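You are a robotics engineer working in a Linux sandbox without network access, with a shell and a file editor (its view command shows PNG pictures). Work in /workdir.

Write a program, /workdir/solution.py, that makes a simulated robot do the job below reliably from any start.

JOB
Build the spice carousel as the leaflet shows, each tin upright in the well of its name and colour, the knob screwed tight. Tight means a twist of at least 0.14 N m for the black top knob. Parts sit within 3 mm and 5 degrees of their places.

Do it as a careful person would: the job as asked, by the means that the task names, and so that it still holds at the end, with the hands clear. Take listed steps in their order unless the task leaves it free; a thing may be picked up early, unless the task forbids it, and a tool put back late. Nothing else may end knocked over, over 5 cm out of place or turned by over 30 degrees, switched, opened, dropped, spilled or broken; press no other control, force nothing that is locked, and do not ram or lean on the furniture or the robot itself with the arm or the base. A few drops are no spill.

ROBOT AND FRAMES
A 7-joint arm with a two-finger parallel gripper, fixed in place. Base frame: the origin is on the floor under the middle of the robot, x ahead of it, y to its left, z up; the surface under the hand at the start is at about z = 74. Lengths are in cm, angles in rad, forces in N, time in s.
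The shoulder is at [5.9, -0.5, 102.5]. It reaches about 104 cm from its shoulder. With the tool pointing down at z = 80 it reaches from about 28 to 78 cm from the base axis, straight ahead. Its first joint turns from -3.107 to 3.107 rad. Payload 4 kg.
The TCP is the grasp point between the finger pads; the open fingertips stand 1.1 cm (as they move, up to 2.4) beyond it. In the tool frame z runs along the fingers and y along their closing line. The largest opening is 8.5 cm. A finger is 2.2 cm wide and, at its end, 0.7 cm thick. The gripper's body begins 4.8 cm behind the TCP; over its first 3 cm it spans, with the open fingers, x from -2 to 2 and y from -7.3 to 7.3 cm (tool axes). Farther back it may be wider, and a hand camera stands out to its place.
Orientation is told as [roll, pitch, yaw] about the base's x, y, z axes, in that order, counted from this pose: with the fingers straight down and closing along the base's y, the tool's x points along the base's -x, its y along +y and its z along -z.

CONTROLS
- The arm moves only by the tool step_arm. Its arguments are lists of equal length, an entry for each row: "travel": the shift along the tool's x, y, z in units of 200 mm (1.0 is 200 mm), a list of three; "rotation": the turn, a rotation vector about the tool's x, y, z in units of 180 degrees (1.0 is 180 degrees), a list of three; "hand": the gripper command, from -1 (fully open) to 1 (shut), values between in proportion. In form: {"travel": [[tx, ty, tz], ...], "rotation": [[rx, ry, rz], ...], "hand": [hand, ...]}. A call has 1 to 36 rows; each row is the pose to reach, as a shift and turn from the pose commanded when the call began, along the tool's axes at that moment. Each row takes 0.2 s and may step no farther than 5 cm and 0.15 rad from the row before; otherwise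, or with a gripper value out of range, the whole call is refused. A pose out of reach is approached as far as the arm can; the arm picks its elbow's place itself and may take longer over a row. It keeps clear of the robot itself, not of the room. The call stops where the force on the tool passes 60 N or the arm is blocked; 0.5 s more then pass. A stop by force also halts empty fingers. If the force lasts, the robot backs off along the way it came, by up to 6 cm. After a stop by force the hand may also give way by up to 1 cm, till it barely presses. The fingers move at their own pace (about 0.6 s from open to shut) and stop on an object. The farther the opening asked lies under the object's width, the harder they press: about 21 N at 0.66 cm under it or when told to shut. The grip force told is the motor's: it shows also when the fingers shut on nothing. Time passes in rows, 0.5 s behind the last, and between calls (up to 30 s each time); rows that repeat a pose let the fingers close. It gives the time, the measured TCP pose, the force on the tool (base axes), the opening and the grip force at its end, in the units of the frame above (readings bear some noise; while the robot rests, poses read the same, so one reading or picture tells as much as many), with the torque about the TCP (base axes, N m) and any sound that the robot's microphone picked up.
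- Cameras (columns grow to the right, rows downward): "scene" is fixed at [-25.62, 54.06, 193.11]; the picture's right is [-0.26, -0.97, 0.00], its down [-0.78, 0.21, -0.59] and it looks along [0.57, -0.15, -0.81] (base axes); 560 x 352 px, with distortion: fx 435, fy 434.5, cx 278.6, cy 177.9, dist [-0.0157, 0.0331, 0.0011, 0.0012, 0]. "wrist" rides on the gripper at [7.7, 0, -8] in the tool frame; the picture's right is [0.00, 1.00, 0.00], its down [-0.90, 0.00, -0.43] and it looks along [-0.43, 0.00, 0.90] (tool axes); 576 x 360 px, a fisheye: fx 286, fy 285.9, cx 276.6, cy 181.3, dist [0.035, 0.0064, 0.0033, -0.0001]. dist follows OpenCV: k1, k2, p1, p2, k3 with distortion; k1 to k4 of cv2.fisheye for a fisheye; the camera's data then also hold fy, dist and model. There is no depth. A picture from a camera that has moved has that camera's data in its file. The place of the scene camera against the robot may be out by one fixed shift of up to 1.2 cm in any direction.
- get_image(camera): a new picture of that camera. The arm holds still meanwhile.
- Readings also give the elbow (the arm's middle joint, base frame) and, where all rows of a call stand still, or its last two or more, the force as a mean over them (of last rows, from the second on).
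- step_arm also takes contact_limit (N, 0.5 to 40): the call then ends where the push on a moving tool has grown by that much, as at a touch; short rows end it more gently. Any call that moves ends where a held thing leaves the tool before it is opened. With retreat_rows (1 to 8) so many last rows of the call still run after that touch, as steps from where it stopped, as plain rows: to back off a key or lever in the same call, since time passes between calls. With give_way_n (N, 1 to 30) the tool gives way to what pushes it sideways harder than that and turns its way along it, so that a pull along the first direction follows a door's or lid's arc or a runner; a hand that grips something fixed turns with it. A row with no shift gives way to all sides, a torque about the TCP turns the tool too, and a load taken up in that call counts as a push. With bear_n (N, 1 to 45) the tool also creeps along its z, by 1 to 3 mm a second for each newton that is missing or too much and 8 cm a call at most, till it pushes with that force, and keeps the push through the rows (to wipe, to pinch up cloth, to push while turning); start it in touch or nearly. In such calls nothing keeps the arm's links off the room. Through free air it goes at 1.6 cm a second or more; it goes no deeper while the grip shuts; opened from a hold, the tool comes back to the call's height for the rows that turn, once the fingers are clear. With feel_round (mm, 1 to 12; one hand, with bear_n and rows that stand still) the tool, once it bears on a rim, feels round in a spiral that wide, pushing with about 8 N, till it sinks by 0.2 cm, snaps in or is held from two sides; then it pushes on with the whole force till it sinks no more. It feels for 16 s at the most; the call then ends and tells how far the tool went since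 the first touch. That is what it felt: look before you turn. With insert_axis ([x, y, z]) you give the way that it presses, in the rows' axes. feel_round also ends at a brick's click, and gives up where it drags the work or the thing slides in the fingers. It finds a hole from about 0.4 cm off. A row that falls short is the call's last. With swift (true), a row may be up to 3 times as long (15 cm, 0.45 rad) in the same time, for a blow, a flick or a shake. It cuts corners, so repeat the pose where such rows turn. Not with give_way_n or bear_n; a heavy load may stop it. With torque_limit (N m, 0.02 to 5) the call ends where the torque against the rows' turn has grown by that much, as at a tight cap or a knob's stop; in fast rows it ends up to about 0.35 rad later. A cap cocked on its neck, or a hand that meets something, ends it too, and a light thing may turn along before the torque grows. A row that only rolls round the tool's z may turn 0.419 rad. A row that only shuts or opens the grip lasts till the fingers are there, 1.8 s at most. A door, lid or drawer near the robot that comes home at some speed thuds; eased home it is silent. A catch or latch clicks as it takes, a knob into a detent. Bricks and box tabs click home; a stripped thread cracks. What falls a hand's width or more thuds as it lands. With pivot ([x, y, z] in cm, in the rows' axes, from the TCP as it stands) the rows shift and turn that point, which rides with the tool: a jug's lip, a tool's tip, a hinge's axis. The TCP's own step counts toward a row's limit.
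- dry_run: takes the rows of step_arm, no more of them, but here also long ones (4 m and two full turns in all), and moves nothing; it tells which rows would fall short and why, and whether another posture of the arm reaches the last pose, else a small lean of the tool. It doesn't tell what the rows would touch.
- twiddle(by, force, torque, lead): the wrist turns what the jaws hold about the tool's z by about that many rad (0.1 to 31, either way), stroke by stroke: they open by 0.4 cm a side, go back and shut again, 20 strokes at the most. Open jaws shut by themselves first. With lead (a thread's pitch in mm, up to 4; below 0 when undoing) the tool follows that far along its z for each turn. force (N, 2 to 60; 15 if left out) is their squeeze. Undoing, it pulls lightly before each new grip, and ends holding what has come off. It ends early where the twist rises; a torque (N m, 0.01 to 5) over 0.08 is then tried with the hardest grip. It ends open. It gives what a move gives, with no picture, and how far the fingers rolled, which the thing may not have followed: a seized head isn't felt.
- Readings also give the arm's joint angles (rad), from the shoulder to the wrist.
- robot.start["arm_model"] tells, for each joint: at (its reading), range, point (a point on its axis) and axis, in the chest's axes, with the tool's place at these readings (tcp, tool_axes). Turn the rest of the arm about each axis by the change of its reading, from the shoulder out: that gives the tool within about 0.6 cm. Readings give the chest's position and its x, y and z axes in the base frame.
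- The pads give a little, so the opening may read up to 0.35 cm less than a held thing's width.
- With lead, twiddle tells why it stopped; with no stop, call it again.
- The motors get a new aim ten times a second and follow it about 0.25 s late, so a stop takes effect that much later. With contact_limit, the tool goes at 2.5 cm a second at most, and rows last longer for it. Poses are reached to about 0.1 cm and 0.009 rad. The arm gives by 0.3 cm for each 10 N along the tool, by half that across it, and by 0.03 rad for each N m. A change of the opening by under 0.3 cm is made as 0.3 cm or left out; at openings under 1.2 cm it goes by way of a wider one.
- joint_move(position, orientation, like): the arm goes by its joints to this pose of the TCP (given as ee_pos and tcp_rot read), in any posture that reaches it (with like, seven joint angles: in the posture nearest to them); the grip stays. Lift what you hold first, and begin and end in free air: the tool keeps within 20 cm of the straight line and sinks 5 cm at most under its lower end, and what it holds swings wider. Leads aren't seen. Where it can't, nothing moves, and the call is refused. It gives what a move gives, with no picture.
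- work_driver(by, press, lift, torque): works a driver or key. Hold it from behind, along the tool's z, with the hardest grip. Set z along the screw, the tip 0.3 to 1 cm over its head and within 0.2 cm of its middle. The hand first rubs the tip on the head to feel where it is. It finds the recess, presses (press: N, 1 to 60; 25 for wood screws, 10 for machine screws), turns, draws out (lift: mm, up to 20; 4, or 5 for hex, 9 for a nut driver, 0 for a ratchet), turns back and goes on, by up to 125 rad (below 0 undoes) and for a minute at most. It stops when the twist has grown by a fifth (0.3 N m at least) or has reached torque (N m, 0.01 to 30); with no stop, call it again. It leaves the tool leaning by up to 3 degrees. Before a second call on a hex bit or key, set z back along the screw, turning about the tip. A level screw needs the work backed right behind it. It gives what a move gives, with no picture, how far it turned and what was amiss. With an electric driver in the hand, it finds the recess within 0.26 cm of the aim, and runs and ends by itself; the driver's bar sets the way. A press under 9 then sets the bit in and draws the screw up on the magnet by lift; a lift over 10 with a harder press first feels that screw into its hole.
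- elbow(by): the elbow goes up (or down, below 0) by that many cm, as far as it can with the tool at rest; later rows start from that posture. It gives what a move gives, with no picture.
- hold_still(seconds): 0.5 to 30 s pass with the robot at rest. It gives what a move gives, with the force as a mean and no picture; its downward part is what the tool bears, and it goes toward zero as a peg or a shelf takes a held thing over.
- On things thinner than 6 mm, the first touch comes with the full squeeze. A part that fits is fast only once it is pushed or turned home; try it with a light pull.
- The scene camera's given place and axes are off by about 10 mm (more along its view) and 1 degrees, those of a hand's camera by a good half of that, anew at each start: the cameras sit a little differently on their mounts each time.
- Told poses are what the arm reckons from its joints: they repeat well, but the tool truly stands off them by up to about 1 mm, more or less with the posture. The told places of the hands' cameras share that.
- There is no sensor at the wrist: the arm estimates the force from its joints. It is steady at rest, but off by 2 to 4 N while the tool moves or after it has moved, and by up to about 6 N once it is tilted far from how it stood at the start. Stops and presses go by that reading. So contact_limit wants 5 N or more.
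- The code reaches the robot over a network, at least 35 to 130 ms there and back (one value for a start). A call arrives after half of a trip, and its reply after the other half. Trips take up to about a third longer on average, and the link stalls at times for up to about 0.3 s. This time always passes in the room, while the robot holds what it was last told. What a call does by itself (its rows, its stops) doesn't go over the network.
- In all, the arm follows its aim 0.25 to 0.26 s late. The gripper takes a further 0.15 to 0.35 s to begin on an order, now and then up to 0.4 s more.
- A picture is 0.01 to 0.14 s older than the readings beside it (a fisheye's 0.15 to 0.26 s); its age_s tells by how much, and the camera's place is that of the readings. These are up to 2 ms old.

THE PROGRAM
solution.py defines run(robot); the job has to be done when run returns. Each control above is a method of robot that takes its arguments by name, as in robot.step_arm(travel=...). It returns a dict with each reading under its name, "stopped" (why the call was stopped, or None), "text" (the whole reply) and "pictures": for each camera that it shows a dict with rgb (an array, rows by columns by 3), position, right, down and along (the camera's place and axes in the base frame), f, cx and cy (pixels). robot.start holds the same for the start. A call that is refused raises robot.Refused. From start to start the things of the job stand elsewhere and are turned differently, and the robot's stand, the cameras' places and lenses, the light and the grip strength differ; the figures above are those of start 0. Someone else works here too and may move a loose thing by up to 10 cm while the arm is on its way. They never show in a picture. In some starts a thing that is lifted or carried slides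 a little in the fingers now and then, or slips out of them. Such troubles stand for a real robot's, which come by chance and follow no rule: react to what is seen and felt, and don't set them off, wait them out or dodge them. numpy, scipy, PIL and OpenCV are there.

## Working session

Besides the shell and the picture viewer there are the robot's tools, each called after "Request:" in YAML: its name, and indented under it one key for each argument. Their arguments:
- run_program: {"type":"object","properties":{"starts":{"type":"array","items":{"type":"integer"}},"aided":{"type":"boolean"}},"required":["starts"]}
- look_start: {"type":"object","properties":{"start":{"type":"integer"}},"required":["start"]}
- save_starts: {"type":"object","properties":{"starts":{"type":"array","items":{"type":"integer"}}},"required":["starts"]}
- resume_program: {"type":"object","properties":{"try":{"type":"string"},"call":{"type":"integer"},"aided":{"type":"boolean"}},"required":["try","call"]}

Start 0 reads:
clock: 0.0
ee_pos: [52.56, 14.03, 101.0]
tcp_rot: [0.0, -0.002, 0.0]
force: [0.0, 0.0, 0.0]
moment: [0.0, 0.0, 0.0]
finger_gap: 8.53
finger_force: 0.0
joint angles: [-0.185, 0.579, -0.826, 1.372, 0.424, 1.368, 2.501]
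elbow: [28.1, -4.89, 137.9]
chest position: [0.01, 0.01, 102.48]
chest axes: [[1.0, 0.0, 0.0], [0.0, 1.0, 0.0], [0.0, 0.0, 1.0]]
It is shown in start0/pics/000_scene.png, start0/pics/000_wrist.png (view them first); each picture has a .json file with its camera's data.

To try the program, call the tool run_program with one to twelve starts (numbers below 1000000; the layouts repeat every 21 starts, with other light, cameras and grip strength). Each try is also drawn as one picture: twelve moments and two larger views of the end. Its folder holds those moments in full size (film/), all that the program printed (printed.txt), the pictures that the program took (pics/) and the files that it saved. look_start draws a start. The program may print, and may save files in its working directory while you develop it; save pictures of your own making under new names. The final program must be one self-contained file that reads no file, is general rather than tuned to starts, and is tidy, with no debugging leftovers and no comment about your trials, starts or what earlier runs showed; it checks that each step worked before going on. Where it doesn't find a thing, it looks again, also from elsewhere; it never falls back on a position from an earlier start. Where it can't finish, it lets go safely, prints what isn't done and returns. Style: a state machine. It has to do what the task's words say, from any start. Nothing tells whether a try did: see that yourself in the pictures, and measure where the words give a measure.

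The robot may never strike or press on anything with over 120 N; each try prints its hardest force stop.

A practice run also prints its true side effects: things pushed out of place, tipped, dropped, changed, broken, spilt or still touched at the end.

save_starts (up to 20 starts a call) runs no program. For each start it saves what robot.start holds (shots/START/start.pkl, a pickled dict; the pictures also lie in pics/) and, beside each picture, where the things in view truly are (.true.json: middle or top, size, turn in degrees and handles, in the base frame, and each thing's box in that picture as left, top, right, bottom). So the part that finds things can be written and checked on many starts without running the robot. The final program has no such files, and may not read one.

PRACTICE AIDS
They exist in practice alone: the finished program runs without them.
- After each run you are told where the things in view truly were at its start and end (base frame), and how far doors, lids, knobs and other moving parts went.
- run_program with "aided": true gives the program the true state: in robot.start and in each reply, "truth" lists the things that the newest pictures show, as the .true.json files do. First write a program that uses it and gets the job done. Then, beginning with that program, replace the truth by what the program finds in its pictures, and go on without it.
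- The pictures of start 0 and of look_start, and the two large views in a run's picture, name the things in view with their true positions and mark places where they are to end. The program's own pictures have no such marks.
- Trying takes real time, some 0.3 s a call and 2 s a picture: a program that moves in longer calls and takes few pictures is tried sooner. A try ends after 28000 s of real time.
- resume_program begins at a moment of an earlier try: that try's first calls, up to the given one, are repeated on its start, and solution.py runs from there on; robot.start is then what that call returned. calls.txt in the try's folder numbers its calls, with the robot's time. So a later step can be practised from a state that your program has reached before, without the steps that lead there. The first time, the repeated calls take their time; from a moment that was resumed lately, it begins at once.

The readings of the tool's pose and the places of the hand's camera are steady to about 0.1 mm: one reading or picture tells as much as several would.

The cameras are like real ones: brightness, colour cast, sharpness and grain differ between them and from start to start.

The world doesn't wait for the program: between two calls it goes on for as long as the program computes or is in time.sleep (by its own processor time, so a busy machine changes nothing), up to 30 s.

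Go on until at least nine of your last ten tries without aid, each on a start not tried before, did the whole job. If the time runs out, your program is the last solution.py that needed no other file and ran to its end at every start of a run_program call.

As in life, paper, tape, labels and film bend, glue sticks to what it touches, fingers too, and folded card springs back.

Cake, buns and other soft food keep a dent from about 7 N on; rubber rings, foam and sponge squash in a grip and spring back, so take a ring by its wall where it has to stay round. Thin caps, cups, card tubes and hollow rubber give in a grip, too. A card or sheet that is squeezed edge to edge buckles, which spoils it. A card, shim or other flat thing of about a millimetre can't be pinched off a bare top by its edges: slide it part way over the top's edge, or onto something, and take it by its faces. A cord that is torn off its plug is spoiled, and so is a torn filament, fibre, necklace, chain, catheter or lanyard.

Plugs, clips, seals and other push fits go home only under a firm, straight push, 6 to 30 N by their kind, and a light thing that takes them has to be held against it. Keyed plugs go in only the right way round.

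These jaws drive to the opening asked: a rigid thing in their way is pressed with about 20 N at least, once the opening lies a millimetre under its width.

```bash
cd /workdir; ls -laR . | head -50; cat start0/pics/*.json; python3 -V; nproc; free -g
```

```text
.:
total 16
drwxr-xr-x  4 agent agent 4096 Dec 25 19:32 .
drwxr-xr-x 22 root  root  4096 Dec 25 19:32 ..
drwxr-xr-x  2 agent agent 4096 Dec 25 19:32 pics
drwxr-xr-x  3 agent agent 4096 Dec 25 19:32 start0

./pics:
total 8
drwxr-xr-x 2 agent agent 4096 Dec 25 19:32 .
drwxr-xr-x 4 agent agent 4096 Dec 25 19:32 ..

./start0:
total 12
drwxr-xr-x 3 agent agent 4096 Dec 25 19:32 .
drwxr-xr-x 4 agent agent 4096 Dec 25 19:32 ..
drwxr-xr-x 2 agent agent 4096 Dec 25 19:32 pics

./start0/pics:
total 628
drwxr-xr-x 2 agent agent   4096 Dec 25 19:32 .
drwxr-xr-x 3 agent agent   4096 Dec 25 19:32 ..
-rw-r--r-- 1 agent agent    275 Jan  1  1970 000_scene.json
-rw-r--r-- 1 agent agent 278854 Jan  1  1970 000_scene.png
-rw-r--r-- 1 agent agent    269 Jan  1  1970 000_wrist.json
-rw-r--r-- 1 agent agent 342108 Jan  1  1970 000_wrist.png
{"position": [-25.62, 54.06, 193.11], "right": [-0.2575, -0.9663, 0.0], "down": [-0.7796, 0.2077, -0.5908], "along": [0.5709, -0.1521, -0.8068], "f": 435.0, "cx": 278.6, "cy": 177.9, "fy": 434.5, "dist": [-0.0157, 0.0331, 0.0011, 0.0012, 0], "model": "radial", "age_s": 0.04}{"position": [44.86, 14.01, 109.05], "right": [-0.0001, 1.0, -0.0004], "down": [0.9023, 0.0002, 0.4311], "along": [0.4311, -0.0004, -0.9023], "f": 286.0, "cx": 276.6, "cy": 181.3, "fy": 285.9, "dist": [0.035, 0.0064, 0.0033, -0.0001], "model": "fisheye", "age_s": 0.22}Python 3.13.15
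2
               total        used        free      shared  buff/cache   available
Mem:               3           0           3           0           0           3
Swap:              0           0           0
```

View /workdir/start0/pics/000_scene.png

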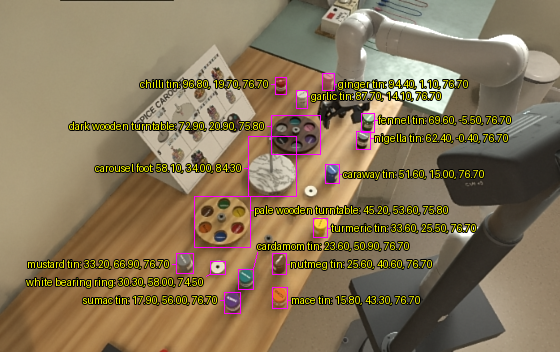

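View /workdir/start0/pics/000_wrist.png

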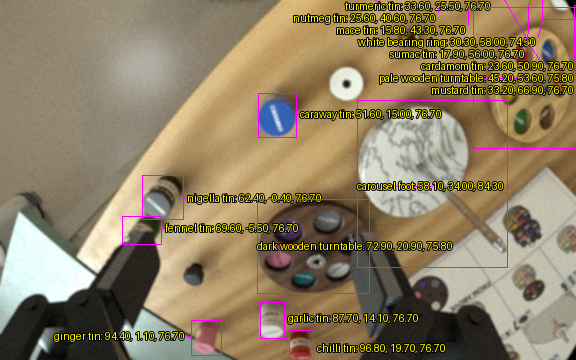

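Request:
save_starts:
  starts: [0,1,2,3,4,5,6,7,8,9,10,11,12,13,14,15,16,17,18,19]

```text
shots/0: start.pkl, pics/000_scene.true.json, pics/000_wrist.true.json
shots/1: start.pkl, pics/000_scene.true.json, pics/000_wrist.true.json
shots/2: start.pkl, pics/000_scene.true.json, pics/000_wrist.true.json
shots/3: start.pkl, pics/000_scene.true.json, pics/000_wrist.true.json
shots/4: start.pkl, pics/000_scene.true.json, pics/000_wrist.true.json
shots/5: start.pkl, pics/000_scene.true.json, pics/000_wrist.true.json
shots/6: start.pkl, pics/000_scene.true.json, pics/000_wrist.true.json
shots/7: start.pkl, pics/000_scene.true.json, pics/000_wrist.true.json
shots/8: start.pkl, pics/000_scene.true.json, pics/000_wrist.true.json
shots/9: start.pkl, pics/000_scene.true.json, pics/000_wrist.true.json
shots/10: start.pkl, pics/000_scene.true.json, pics/000_wrist.true.json
shots/11: start.pkl, pics/000_scene.true.json, pics/000_wrist.true.json
shots/12: start.pkl, pics/000_scene.true.json, pics/000_wrist.true.json
shots/13: start.pkl, pics/000_scene.true.json, pics/000_wrist.true.json
shots/14: start.pkl, pics/000_scene.true.json, pics/000_wrist.true.json
shots/15: start.pkl, pics/000_scene.true.json, pics/000_wrist.true.json
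shots/16: start.pkl, pics/000_scene.true.json, pics/000_wrist.true.json
shots/17: start.pkl, pics/000_scene.true.json, pics/000_wrist.true.json
shots/18: start.pkl, pics/000_scene.true.json, pics/000_wrist.true.json
shots/19: start.pkl, pics/000_scene.true.json, pics/000_wrist.true.json
```

```bash
cd /workdir; ls -R shots/0; cat shots/0/pics/000_scene.true.json; echo; python3 -c "
import pickle
s=pickle.load(open('shots/0/start.pkl','rb'))
for k,v in s.items():
    if k=='pictures':
        for c,p in v.items():
            print(c,{a:(b if a!='rgb' else b.shape) for a,b in p.items()})
    else: print(k,v)
"; pip list 2>/dev/null
```

```text
shots/0:
pics
start.pkl

shots/0/pics:
000_scene.json
000_scene.png
000_scene.true.json
000_wrist.json
000_wrist.png
000_wrist.true.json
{"time_s": 0.0, "things": [{"name": "carousel foot", "centre": [58.1, 34.0, 84.3], "size": [16.0, 16.0, 20.6], "yaw": 145.0, "tilt": 0, "foot_top_z": [74.0, 94.6], "box": [248, 136, 296, 196]}, {"name": "chilli tin", "centre": [96.8, 19.7, 76.7], "size": [4.0, 4.0, 5.5], "yaw": -91.0, "tilt": 0, "foot_top_z": [74.0, 79.5], "box": [275, 77, 286, 94]}, {"name": "turmeric tin", "centre": [33.6, 25.5, 76.7], "size": [4.0, 4.0, 5.5], "yaw": 142.0, "tilt": 0, "foot_top_z": [74.0, 79.5], "box": [313, 218, 327, 237]}, {"name": "fennel tin", "centre": [69.6, -5.5, 76.7], "size": [4.0, 4.0, 5.5], "yaw": -53.0, "tilt": 0, "foot_top_z": [74.0, 79.5], "box": [361, 113, 374, 132]}, {"name": "nutmeg tin", "centre": [25.6, 40.6, 76.7], "size": [4.0, 4.0, 5.5], "yaw": 128.0, "tilt": 0, "foot_top_z": [74.0, 79.5], "box": [272, 253, 286, 274]}, {"name": "mace tin", "centre": [15.8, 43.3, 76.7], "size": [4.0, 4.0, 5.5], "yaw": -147.0, "tilt": 0, "foot_top_z": [74.0, 79.5], "box": [272, 287, 287, 308]}, {"name": "caraway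 tin", "centre": [51.6, 15.0, 76.7], "size": [4.0, 4.0, 5.5], "yaw": 19.0, "tilt": 0, "foot_top_z": [74.0, 79.5], "box": [325, 164, 339, 183]}, {"name": "pale wooden turntable", "centre": [45.2, 53.6, 75.8], "size": [17.4, 17.4, 3.6], "yaw": -47.0, "tilt": 0, "foot_top_z": [74.0, 77.6], "box": [194, 196, 250, 247]}, {"name": "white bearing ring", "centre": [30.3, 58.0, 74.5], "size": [4.0, 4.0, 1.0], "yaw": 40.0, "tilt": 0, "foot_top_z": [74.0, 75.0], "box": [210, 261, 225, 274]}, {"name": "sumac tin", "centre": [17.9, 56.0, 76.7], "size": [4.0, 4.0, 5.5], "yaw": -131.0, "tilt": 0, "foot_top_z": [74.0, 79.5], "box": [224, 292, 240, 313]}, {"name": "ginger tin", "centre": [94.4, 1.1, 76.7], "size": [4.0, 4.0, 5.5], "yaw": 32.0, "tilt": 0, "foot_top_z": [74.0, 79.5], "box": [322, 73, 334, 90]}, {"name": "cardamom tin", "centre": [23.6, 50.9, 76.7], "size": [4.0, 4.0, 5.5], "yaw": -140.0, "tilt": 0, "foot_top_z": [74.0, 79.5], "box": [238, 269, 253, 289]}, {"name": "garlic tin", "centre": [87.7, 14.1, 76.7], "size": [4.0, 4.0, 5.5], "yaw": -67.0, "tilt": 0, "foot_top_z": [74.0, 79.5], "box": [296, 90, 307, 108]}, {"name": "nigella tin", "centre": [62.4, -0.4, 76.7], "size": [4.0, 4.0, 5.5], "yaw": -138.0, "tilt": 0, "foot_top_z": [74.0, 79.5], "box": [356, 131, 370, 149]}, {"name": "mustard tin", "centre": [33.2, 66.9, 76.7], "size": [4.0, 4.0, 5.5], "yaw": 21.0, "tilt": 0, "foot_top_z": [74.0, 79.5], "box": [176, 253, 193, 273]}, {"name": "dark wooden turntable", "centre": [72.9, 20.9, 75.8], "size": [17.4, 17.4, 3.6], "yaw": -44.0, "tilt": 0, "foot_top_z": [74.0, 77.6], "box": [271, 115, 320, 154]}]}
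stopped None
text clock: 0.0
ee_pos: [52.56, 14.03, 101.0]
tcp_rot: [0.0, -0.002, 0.0]
force: [0.0, 0.0, 0.0]
moment: [0.0, 0.0, 0.0]
finger_gap: 8.53
finger_force: 0.0
joint angles: [-0.185, 0.579, -0.826, 1.372, 0.424, 1.368, 2.501]
elbow: [28.1, -4.89, 137.9]
chest position: [0.01, 0.01, 102.48]
chest axes: [[1.0, 0.0, 0.0], [0.0, 1.0, 0.0], [0.0, 0.0, 1.0]]
clock 0.0
ee_pos [52.56, 14.03, 101.0]
tcp_rot [0.0, -0.002, 0.0]
force [0.0, 0.0, 0.0]
moment [0.0, 0.0, 0.0]
finger_gap 8.53
finger_force 0.0
joint angles [-0.185, 0.579, -0.826, 1.372, 0.424, 1.368, 2.501]
elbow [28.1, -4.89, 137.9]
chest position [0.01, 0.01, 102.48]
chest axes [[1.0, 0.0, 0.0], [0.0, 1.0, 0.0], [0.0, 0.0, 1.0]]
scene {'position': array([-25.62,  54.06, 193.11]), 'right': array([-0.2575, -0.9663,  0.    ]), 'down': array([-0.7796,  0.2077, -0.5908]), 'along': array([ 0.5709, -0.1521, -0.8068]), 'f': 435.0, 'cx': 278.6, 'cy': 177.9, 'fy': 434.5, 'dist': array([-0.0157,  0.0331,  0.0011,  0.0012,  0.    ]), 'model': 'radial', 'age_s': 0.04, 'rgb': (352, 560, 3)}
wrist {'position': array([ 44.86,  14.01, 109.05]), 'right': array([-1.e-04,  1.e+00, -4.e-04]), 'down': array([9.023e-01, 2.000e-04, 4.311e-01]), 'along': array([ 4.311e-01, -4.000e-04, -9.023e-01]), 'f': 286.0, 'cx': 276.6, 'cy': 181.3, 'fy': 285.9, 'dist': array([ 0.035 ,  0.0064,  0.0033, -0.0001]), 'model': 'fisheye', 'age_s': 0.22, 'rgb': (360, 576, 3)}
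arm_model {'at': [-0.18553, 0.57927, -0.82519, 1.37218, 0.42377, 1.36869, 2.50175], 'range': [[-3.05433, 3.05433], [-2.19911, 2.19911], [-3.05433, 3.05433], [0.03491, 2.53073], [-3.05433, 3.05433], [-2.04204, 2.04204], [-3.05433, 3.05433]], 'point': [[6.0, 0.0, -12.84], [5.9, -0.53, 0.0], [17.1, -3.28, 17.61], [28.11, -4.91, 35.47], [44.19, 7.79, 31.58], [52.51, 14.0, 29.47], [52.54, 14.02, 12.73]], 'axis': [[0.0, 0.0, 1.0], [0.1845, 0.9828, 0.0], [-0.538, 0.101, -0.8369], [-0.479, 0.7803, 0.4021], [-0.7862, -0.5851, 0.1989], [-0.5972, 0.8021, -0.0009], [-0.002, -0.0004, 1.0]], 'slides': [False, False, False, False, False, False, False], 'tcp': [52.57, 14.02, -1.48], 'tool_axes': [[-1.0, -0.0002, -0.002], [-0.0002, 1.0, 0.0004], [0.002, 0.0004, -1.0]]}
```

Request:
save_starts:
  starts: [20]

```text
shots/20: start.pkl, pics/000_scene.true.json, pics/000_wrist.true.json
```

```bash
cd /workdir; mkdir -p v; python3 -c "
import cv2,numpy,scipy,PIL
print(cv2.__version__,numpy.__version__,scipy.__version__,PIL.__version__)
import pickle
s=pickle.load(open('shots/0/start.pkl','rb'))
for c in ['scene','wrist']:
    im=s['pictures'][c]['rgb'][:,:,::-1]
    cv2.imwrite(f'v/{c}.png',cv2.resize(im,None,fx=3,fy=3,interpolation=cv2.INTER_CUBIC))
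"; python3 -c "help('modules')" 2>/dev/null | tr -s ' ' '\n' | grep -v '^_' | tr '\n' ' '; fc-list | head; which gcc g++
```

```text
4.12.0 2.3.5 1.16.1 12.3.0
 Please wait a moment while I gather a list of all available modules... OpenGL fcntl readline PIL filecmp reprlib fileinput resource fnmatch rlcompleter fractions robot_link fsspec runpy ftplib sched functools scipy gc secrets genericpath select getopt selectors getpass shelve gettext shlex glfw shutil glob signal graphlib site grp smtplib gzip socket hashlib socketserver heapq sqlite3 hmac sre_compile html sre_constants http sre_parse idlelib ssl imaplib stat importlib statistics importlib_resources string inspect stringprep io struct ipaddress subprocess abc itertools symtable absl json sys antigravity keyword sysconfig argparse linecache syslog array locale tabnanny ast logging tarfile asyncio lzma tempfile atexit mailbox termios base64 marshal test bdb math textwrap binascii mimetypes this bisect mmap threading builtins modulefinder time bz2 mujoco timeit cProfile multiprocessing tkinter calendar netrc token cmath ntpath tokenize cmd nturl2path tomllib code numbers trace codecs numpy traceback codeop opcode tracemalloc collections operator tty colorsys optparse turtle compileall os turtledemo concurrent pathlib types configparser pdb typing contextlib pickle typing_extensions contextvars pickletools unicodedata copy pkgutil unittest copyreg platform urllib csv plistlib uuid ctypes poplib venv curses posix warnings cv2 posixpath wave dataclasses pprint weakref datetime profile webbrowser dbm pstats wsgiref decimal pty xml difflib pwd xmlrpc dis py_compile xxlimited doctest pyclbr xxlimited_35 email pydoc xxsubtype encodings pydoc_data zipapp ensurepip pyexpat zipfile enum queue zipimport errno quopri zipp etils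 random zlib faulthandler re zoneinfo Enter any module name to get more help. Or, type "modules spam" to search for modules whose name or summary contain the string "spam". bash: fc-list: command not found
which: no gcc in (/usr/local/sbin:/usr/local/bin:/usr/sbin:/usr/bin:/sbin:/bin)
which: no g++ in (/usr/local/sbin:/usr/local/bin:/usr/sbin:/usr/bin:/sbin:/bin)
```

View /workdir/v/scene.png

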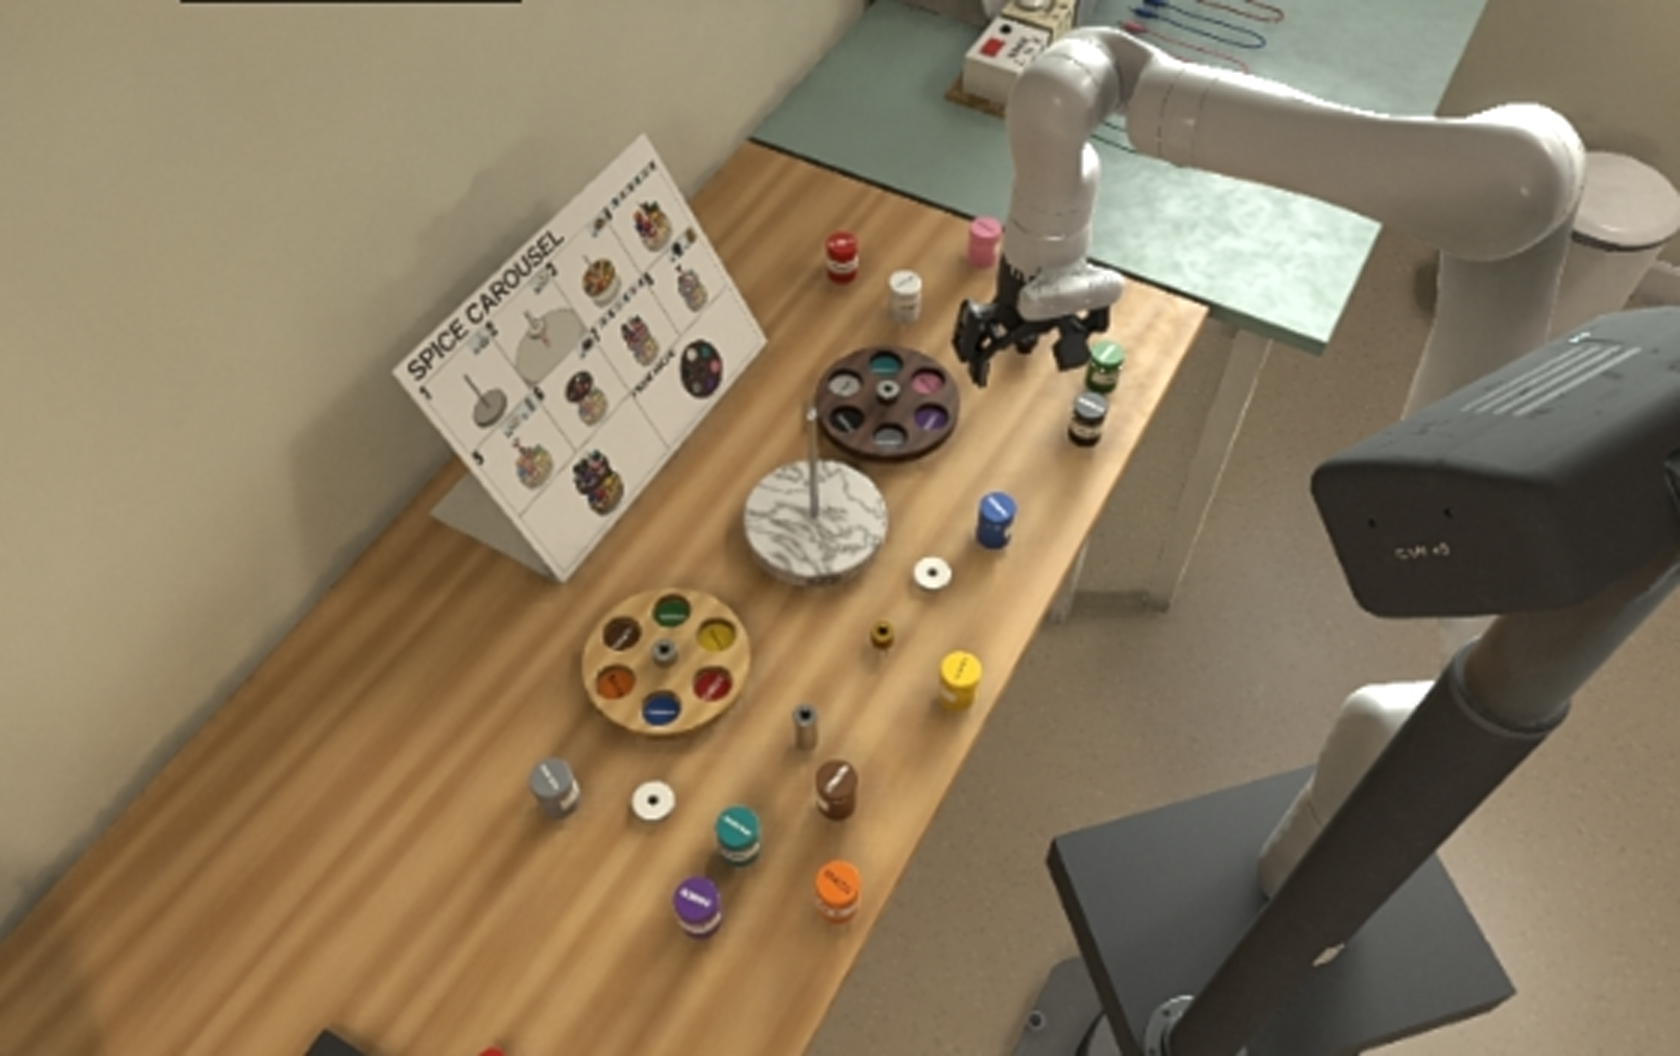

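View /workdir/v/wrist.png

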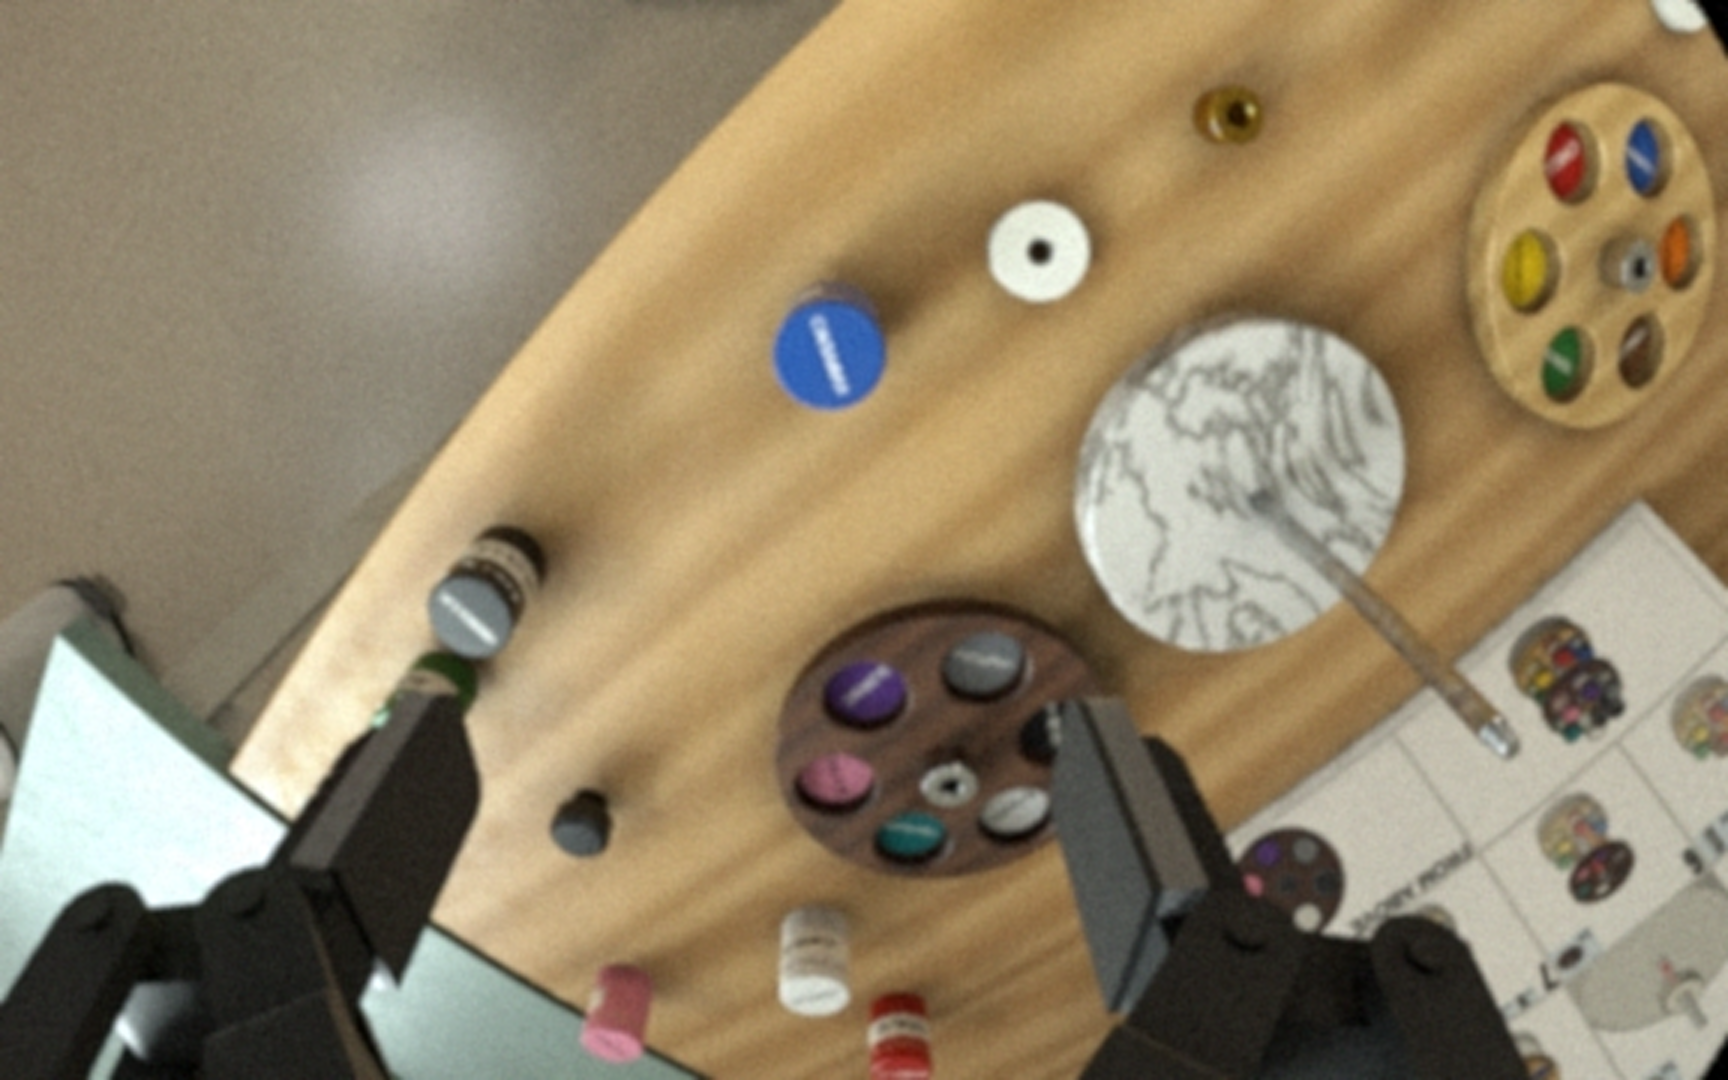

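```bash
cd /workdir; python3 -c "
import cv2,numpy as np,pickle,json
ims=[]
for i in range(21):
    s=pickle.load(open(f'shots/{i}/start.pkl','rb'))
    im=s['pictures']['scene']['rgb'][:,:,::-1].copy()
    cv2.putText(im,str(i),(5,25),0,0.9,(0,255,255),2)
    ims.append(im)
    p=s['pictures']['scene'];w=s['pictures']['wrist']
    print(i,s['ee_pos'],s['tcp_rot'],s['joint angles'],s['chest position'],p['position'],p['f'],p['rgb'].shape,w['f'],w['rgb'].shape,w['model'])
for k in range(2):
    L=ims[k*12:k*12+12]
    while len(L)<12:L.append(np.zeros_like(ims[0]))
    cv2.imwrite(f'v/all{k}.png',np.vstack([np.hstack(L[r*3:r*3+3]) for r in range(4)]))
"
```

```text
0 [52.56, 14.03, 101.0] [0.0, -0.002, 0.0] [-0.185, 0.579, -0.826, 1.372, 0.424, 1.368, 2.501] [0.01, 0.01, 102.48] [-25.62  54.06 193.11] 435.0 (352, 560, 3) 286.0 (360, 576, 3) fisheye
1 [21.06, -44.42, 101.78] [0.002, 0.0, 0.0] [-1.213, 0.405, 0.051, 1.436, -0.021, 1.302, -1.878] [-0.0, -0.0, 102.47] [ 57.93  63.38 150.51] 378.9 (352, 560, 3) 286.0 (360, 576, 3) fisheye
2 [26.89, 37.35, 99.76] [0.002, -0.002, 0.0] [1.045, 0.328, -0.016, 1.621, 0.007, 1.19, 2.079] [-0.01, 0.01, 102.49] [ 54.25 -52.54 146.29] 442.8 (352, 560, 3) 286.0 (360, 576, 3) fisheye
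3 [21.79, 44.24, 99.9] [0.0, 0.0, 0.0] [1.215, 0.422, -0.016, 1.473, 0.007, 1.246, 1.911] [-0.0, 0.0, 102.47] [ 61.7  -54.48 146.51] 353.3 (352, 560, 3) 286.0 (360, 576, 3) fisheye
4 [30.2, 34.64, 104.98] [0.0, 0.002, 0.0] [0.937, 0.281, -0.026, 1.513, 0.007, 1.347, 2.176] [-0.0, -0.01, 102.48] [ 86.18 -61.72 186.65] 459.1 (352, 560, 3) 286.0 (360, 576, 3) fisheye
5 [25.88, 38.04, 107.42] [0.002, 0.001, 0.0] [1.033, 0.286, -0.07, 1.428, 0.017, 1.428, 2.039] [-0.01, 0.01, 102.47] [ 63.54 -53.39 163.18] 323.4 (352, 560, 3) 286.0 (360, 576, 3) fisheye
6 [29.25, 35.46, 108.69] [0.0, 0.0, 0.0] [0.972, 0.269, -0.021, 1.41, 0.005, 1.463, 2.149] [0.01, 0.0, 102.47] [  87.94 -118.23  183.46] 459.1 (352, 560, 3) 286.0 (360, 576, 3) fisheye
7 [46.14, 18.94, 101.59] [0.0, 0.0, 0.0] [-0.035, 0.442, -0.714, 1.508, 0.293, 1.304, 2.433] [-0.02, 0.01, 102.49] [ 84.75 -62.35 148.49] 329.3 (352, 560, 3) 286.0 (360, 576, 3) fisheye
8 [44.97, -9.67, 109.08] [-0.002, -0.002, 0.0] [-0.007, 0.213, 0.305, 1.48, -0.063, 1.459, -2.827] [-0.01, 0.02, 102.48] [-30.48  37.37 158.87] 330.8 (352, 560, 3) 286.0 (360, 576, 3) fisheye
9 [43.69, 14.36, 101.11] [0.0, 0.0, 0.0] [-0.183, 0.351, -0.744, 1.649, 0.248, 1.239, 2.529] [0.01, -0.01, 102.48] [ 40.75 -55.25 148.13] 386.2 (352, 560, 3) 286.0 (360, 576, 3) fisheye
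10 [45.17, -8.61, 106.76] [0.0, 0.0, 0.0] [0.061, 0.222, 0.358, 1.546, -0.079, 1.388, -2.836] [-0.01, -0.01, 102.48] [ 84.49 -50.26 201.43] 374.4 (352, 560, 3) 286.0 (360, 576, 3) fisheye
11 [52.32, 3.03, 99.64] [0.0, -0.004, -0.002] [-0.536, 0.609, -1.021, 1.48, 0.525, 1.342, 2.618] [-0.01, -0.0, 102.47] [ 81.29 -30.33 174.92] 254.6 (352, 560, 3) 286.0 (360, 576, 3) fisheye
12 [53.96, 6.22, 98.73] [-0.002, 0.0, 0.002] [-0.41, 0.639, -0.946, 1.426, 0.522, 1.34, 2.583] [-0.01, -0.01, 102.49] [ -24.8  -132.15  180.8 ] 459.1 (352, 560, 3) 286.0 (360, 576, 3) fisheye
13 [50.0, -10.11, 102.29] [0.0, 0.0, 0.0] [0.326, 0.435, 0.841, 1.506, -0.328, 1.346, -2.601] [-0.03, -0.02, 102.47] [-24.61  47.16 153.93] 348.3 (352, 560, 3) 286.0 (360, 576, 3) fisheye
14 [50.41, -14.31, 105.12] [0.002, -0.003, 0.0] [0.171, 0.436, 0.768, 1.386, -0.304, 1.436, -2.552] [-0.0, 0.01, 102.48] [ 77.92 -95.73 156.38] 459.1 (352, 560, 3) 286.0 (360, 576, 3) fisheye
15 [36.74, 27.64, 103.13] [0.0, 0.0, 0.0] [0.607, 0.278, -0.162, 1.585, 0.045, 1.283, 2.367] [-0.01, -0.02, 102.47] [ 26.5  -52.71 148.18] 381.6 (352, 560, 3) 286.0 (360, 576, 3) fisheye
16 [49.69, -9.92, 104.18] [0.0, 0.0, 0.0] [0.349, 0.417, 0.871, 1.475, -0.321, 1.398, -2.608] [-0.01, -0.01, 102.48] [-33.08  34.79 148.86] 409.8 (352, 560, 3) 286.0 (360, 576, 3) fisheye
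17 [15.87, 34.11, 109.31] [0.0, 0.0, 0.0] [1.281, 0.103, -0.005, 1.597, 0.0, 1.44, 1.855] [0.02, -0.02, 102.49] [ 71.58 -86.04 168.75] 459.1 (352, 560, 3) 286.0 (360, 576, 3) fisheye
18 [54.35, -0.55, 98.7] [0.0, -0.002, 0.0] [-0.559, 0.644, -0.965, 1.429, 0.532, 1.342, 2.71] [-0.01, 0.01, 102.47] [-18.11  45.43 147.68] 385.0 (352, 560, 3) 286.0 (360, 576, 3) fisheye
19 [39.93, 22.89, 108.8] [0.0, 0.0, -0.003] [0.253, 0.265, -0.454, 1.445, 0.115, 1.459, 2.433] [0.0, -0.0, 102.48] [ 53.15 -67.68 144.99] 389.4 (352, 560, 3) 286.0 (360, 576, 3) fisheye
20 [17.36, 39.87, 108.17] [0.0, 0.0, 0.0] [1.292, 0.248, 0.002, 1.456, 0.0, 1.438, 1.852] [0.01, -0.01, 102.47] [ 42.47 -65.37 141.39] 434.7 (352, 560, 3) 286.0 (360, 576, 3) fisheye
```

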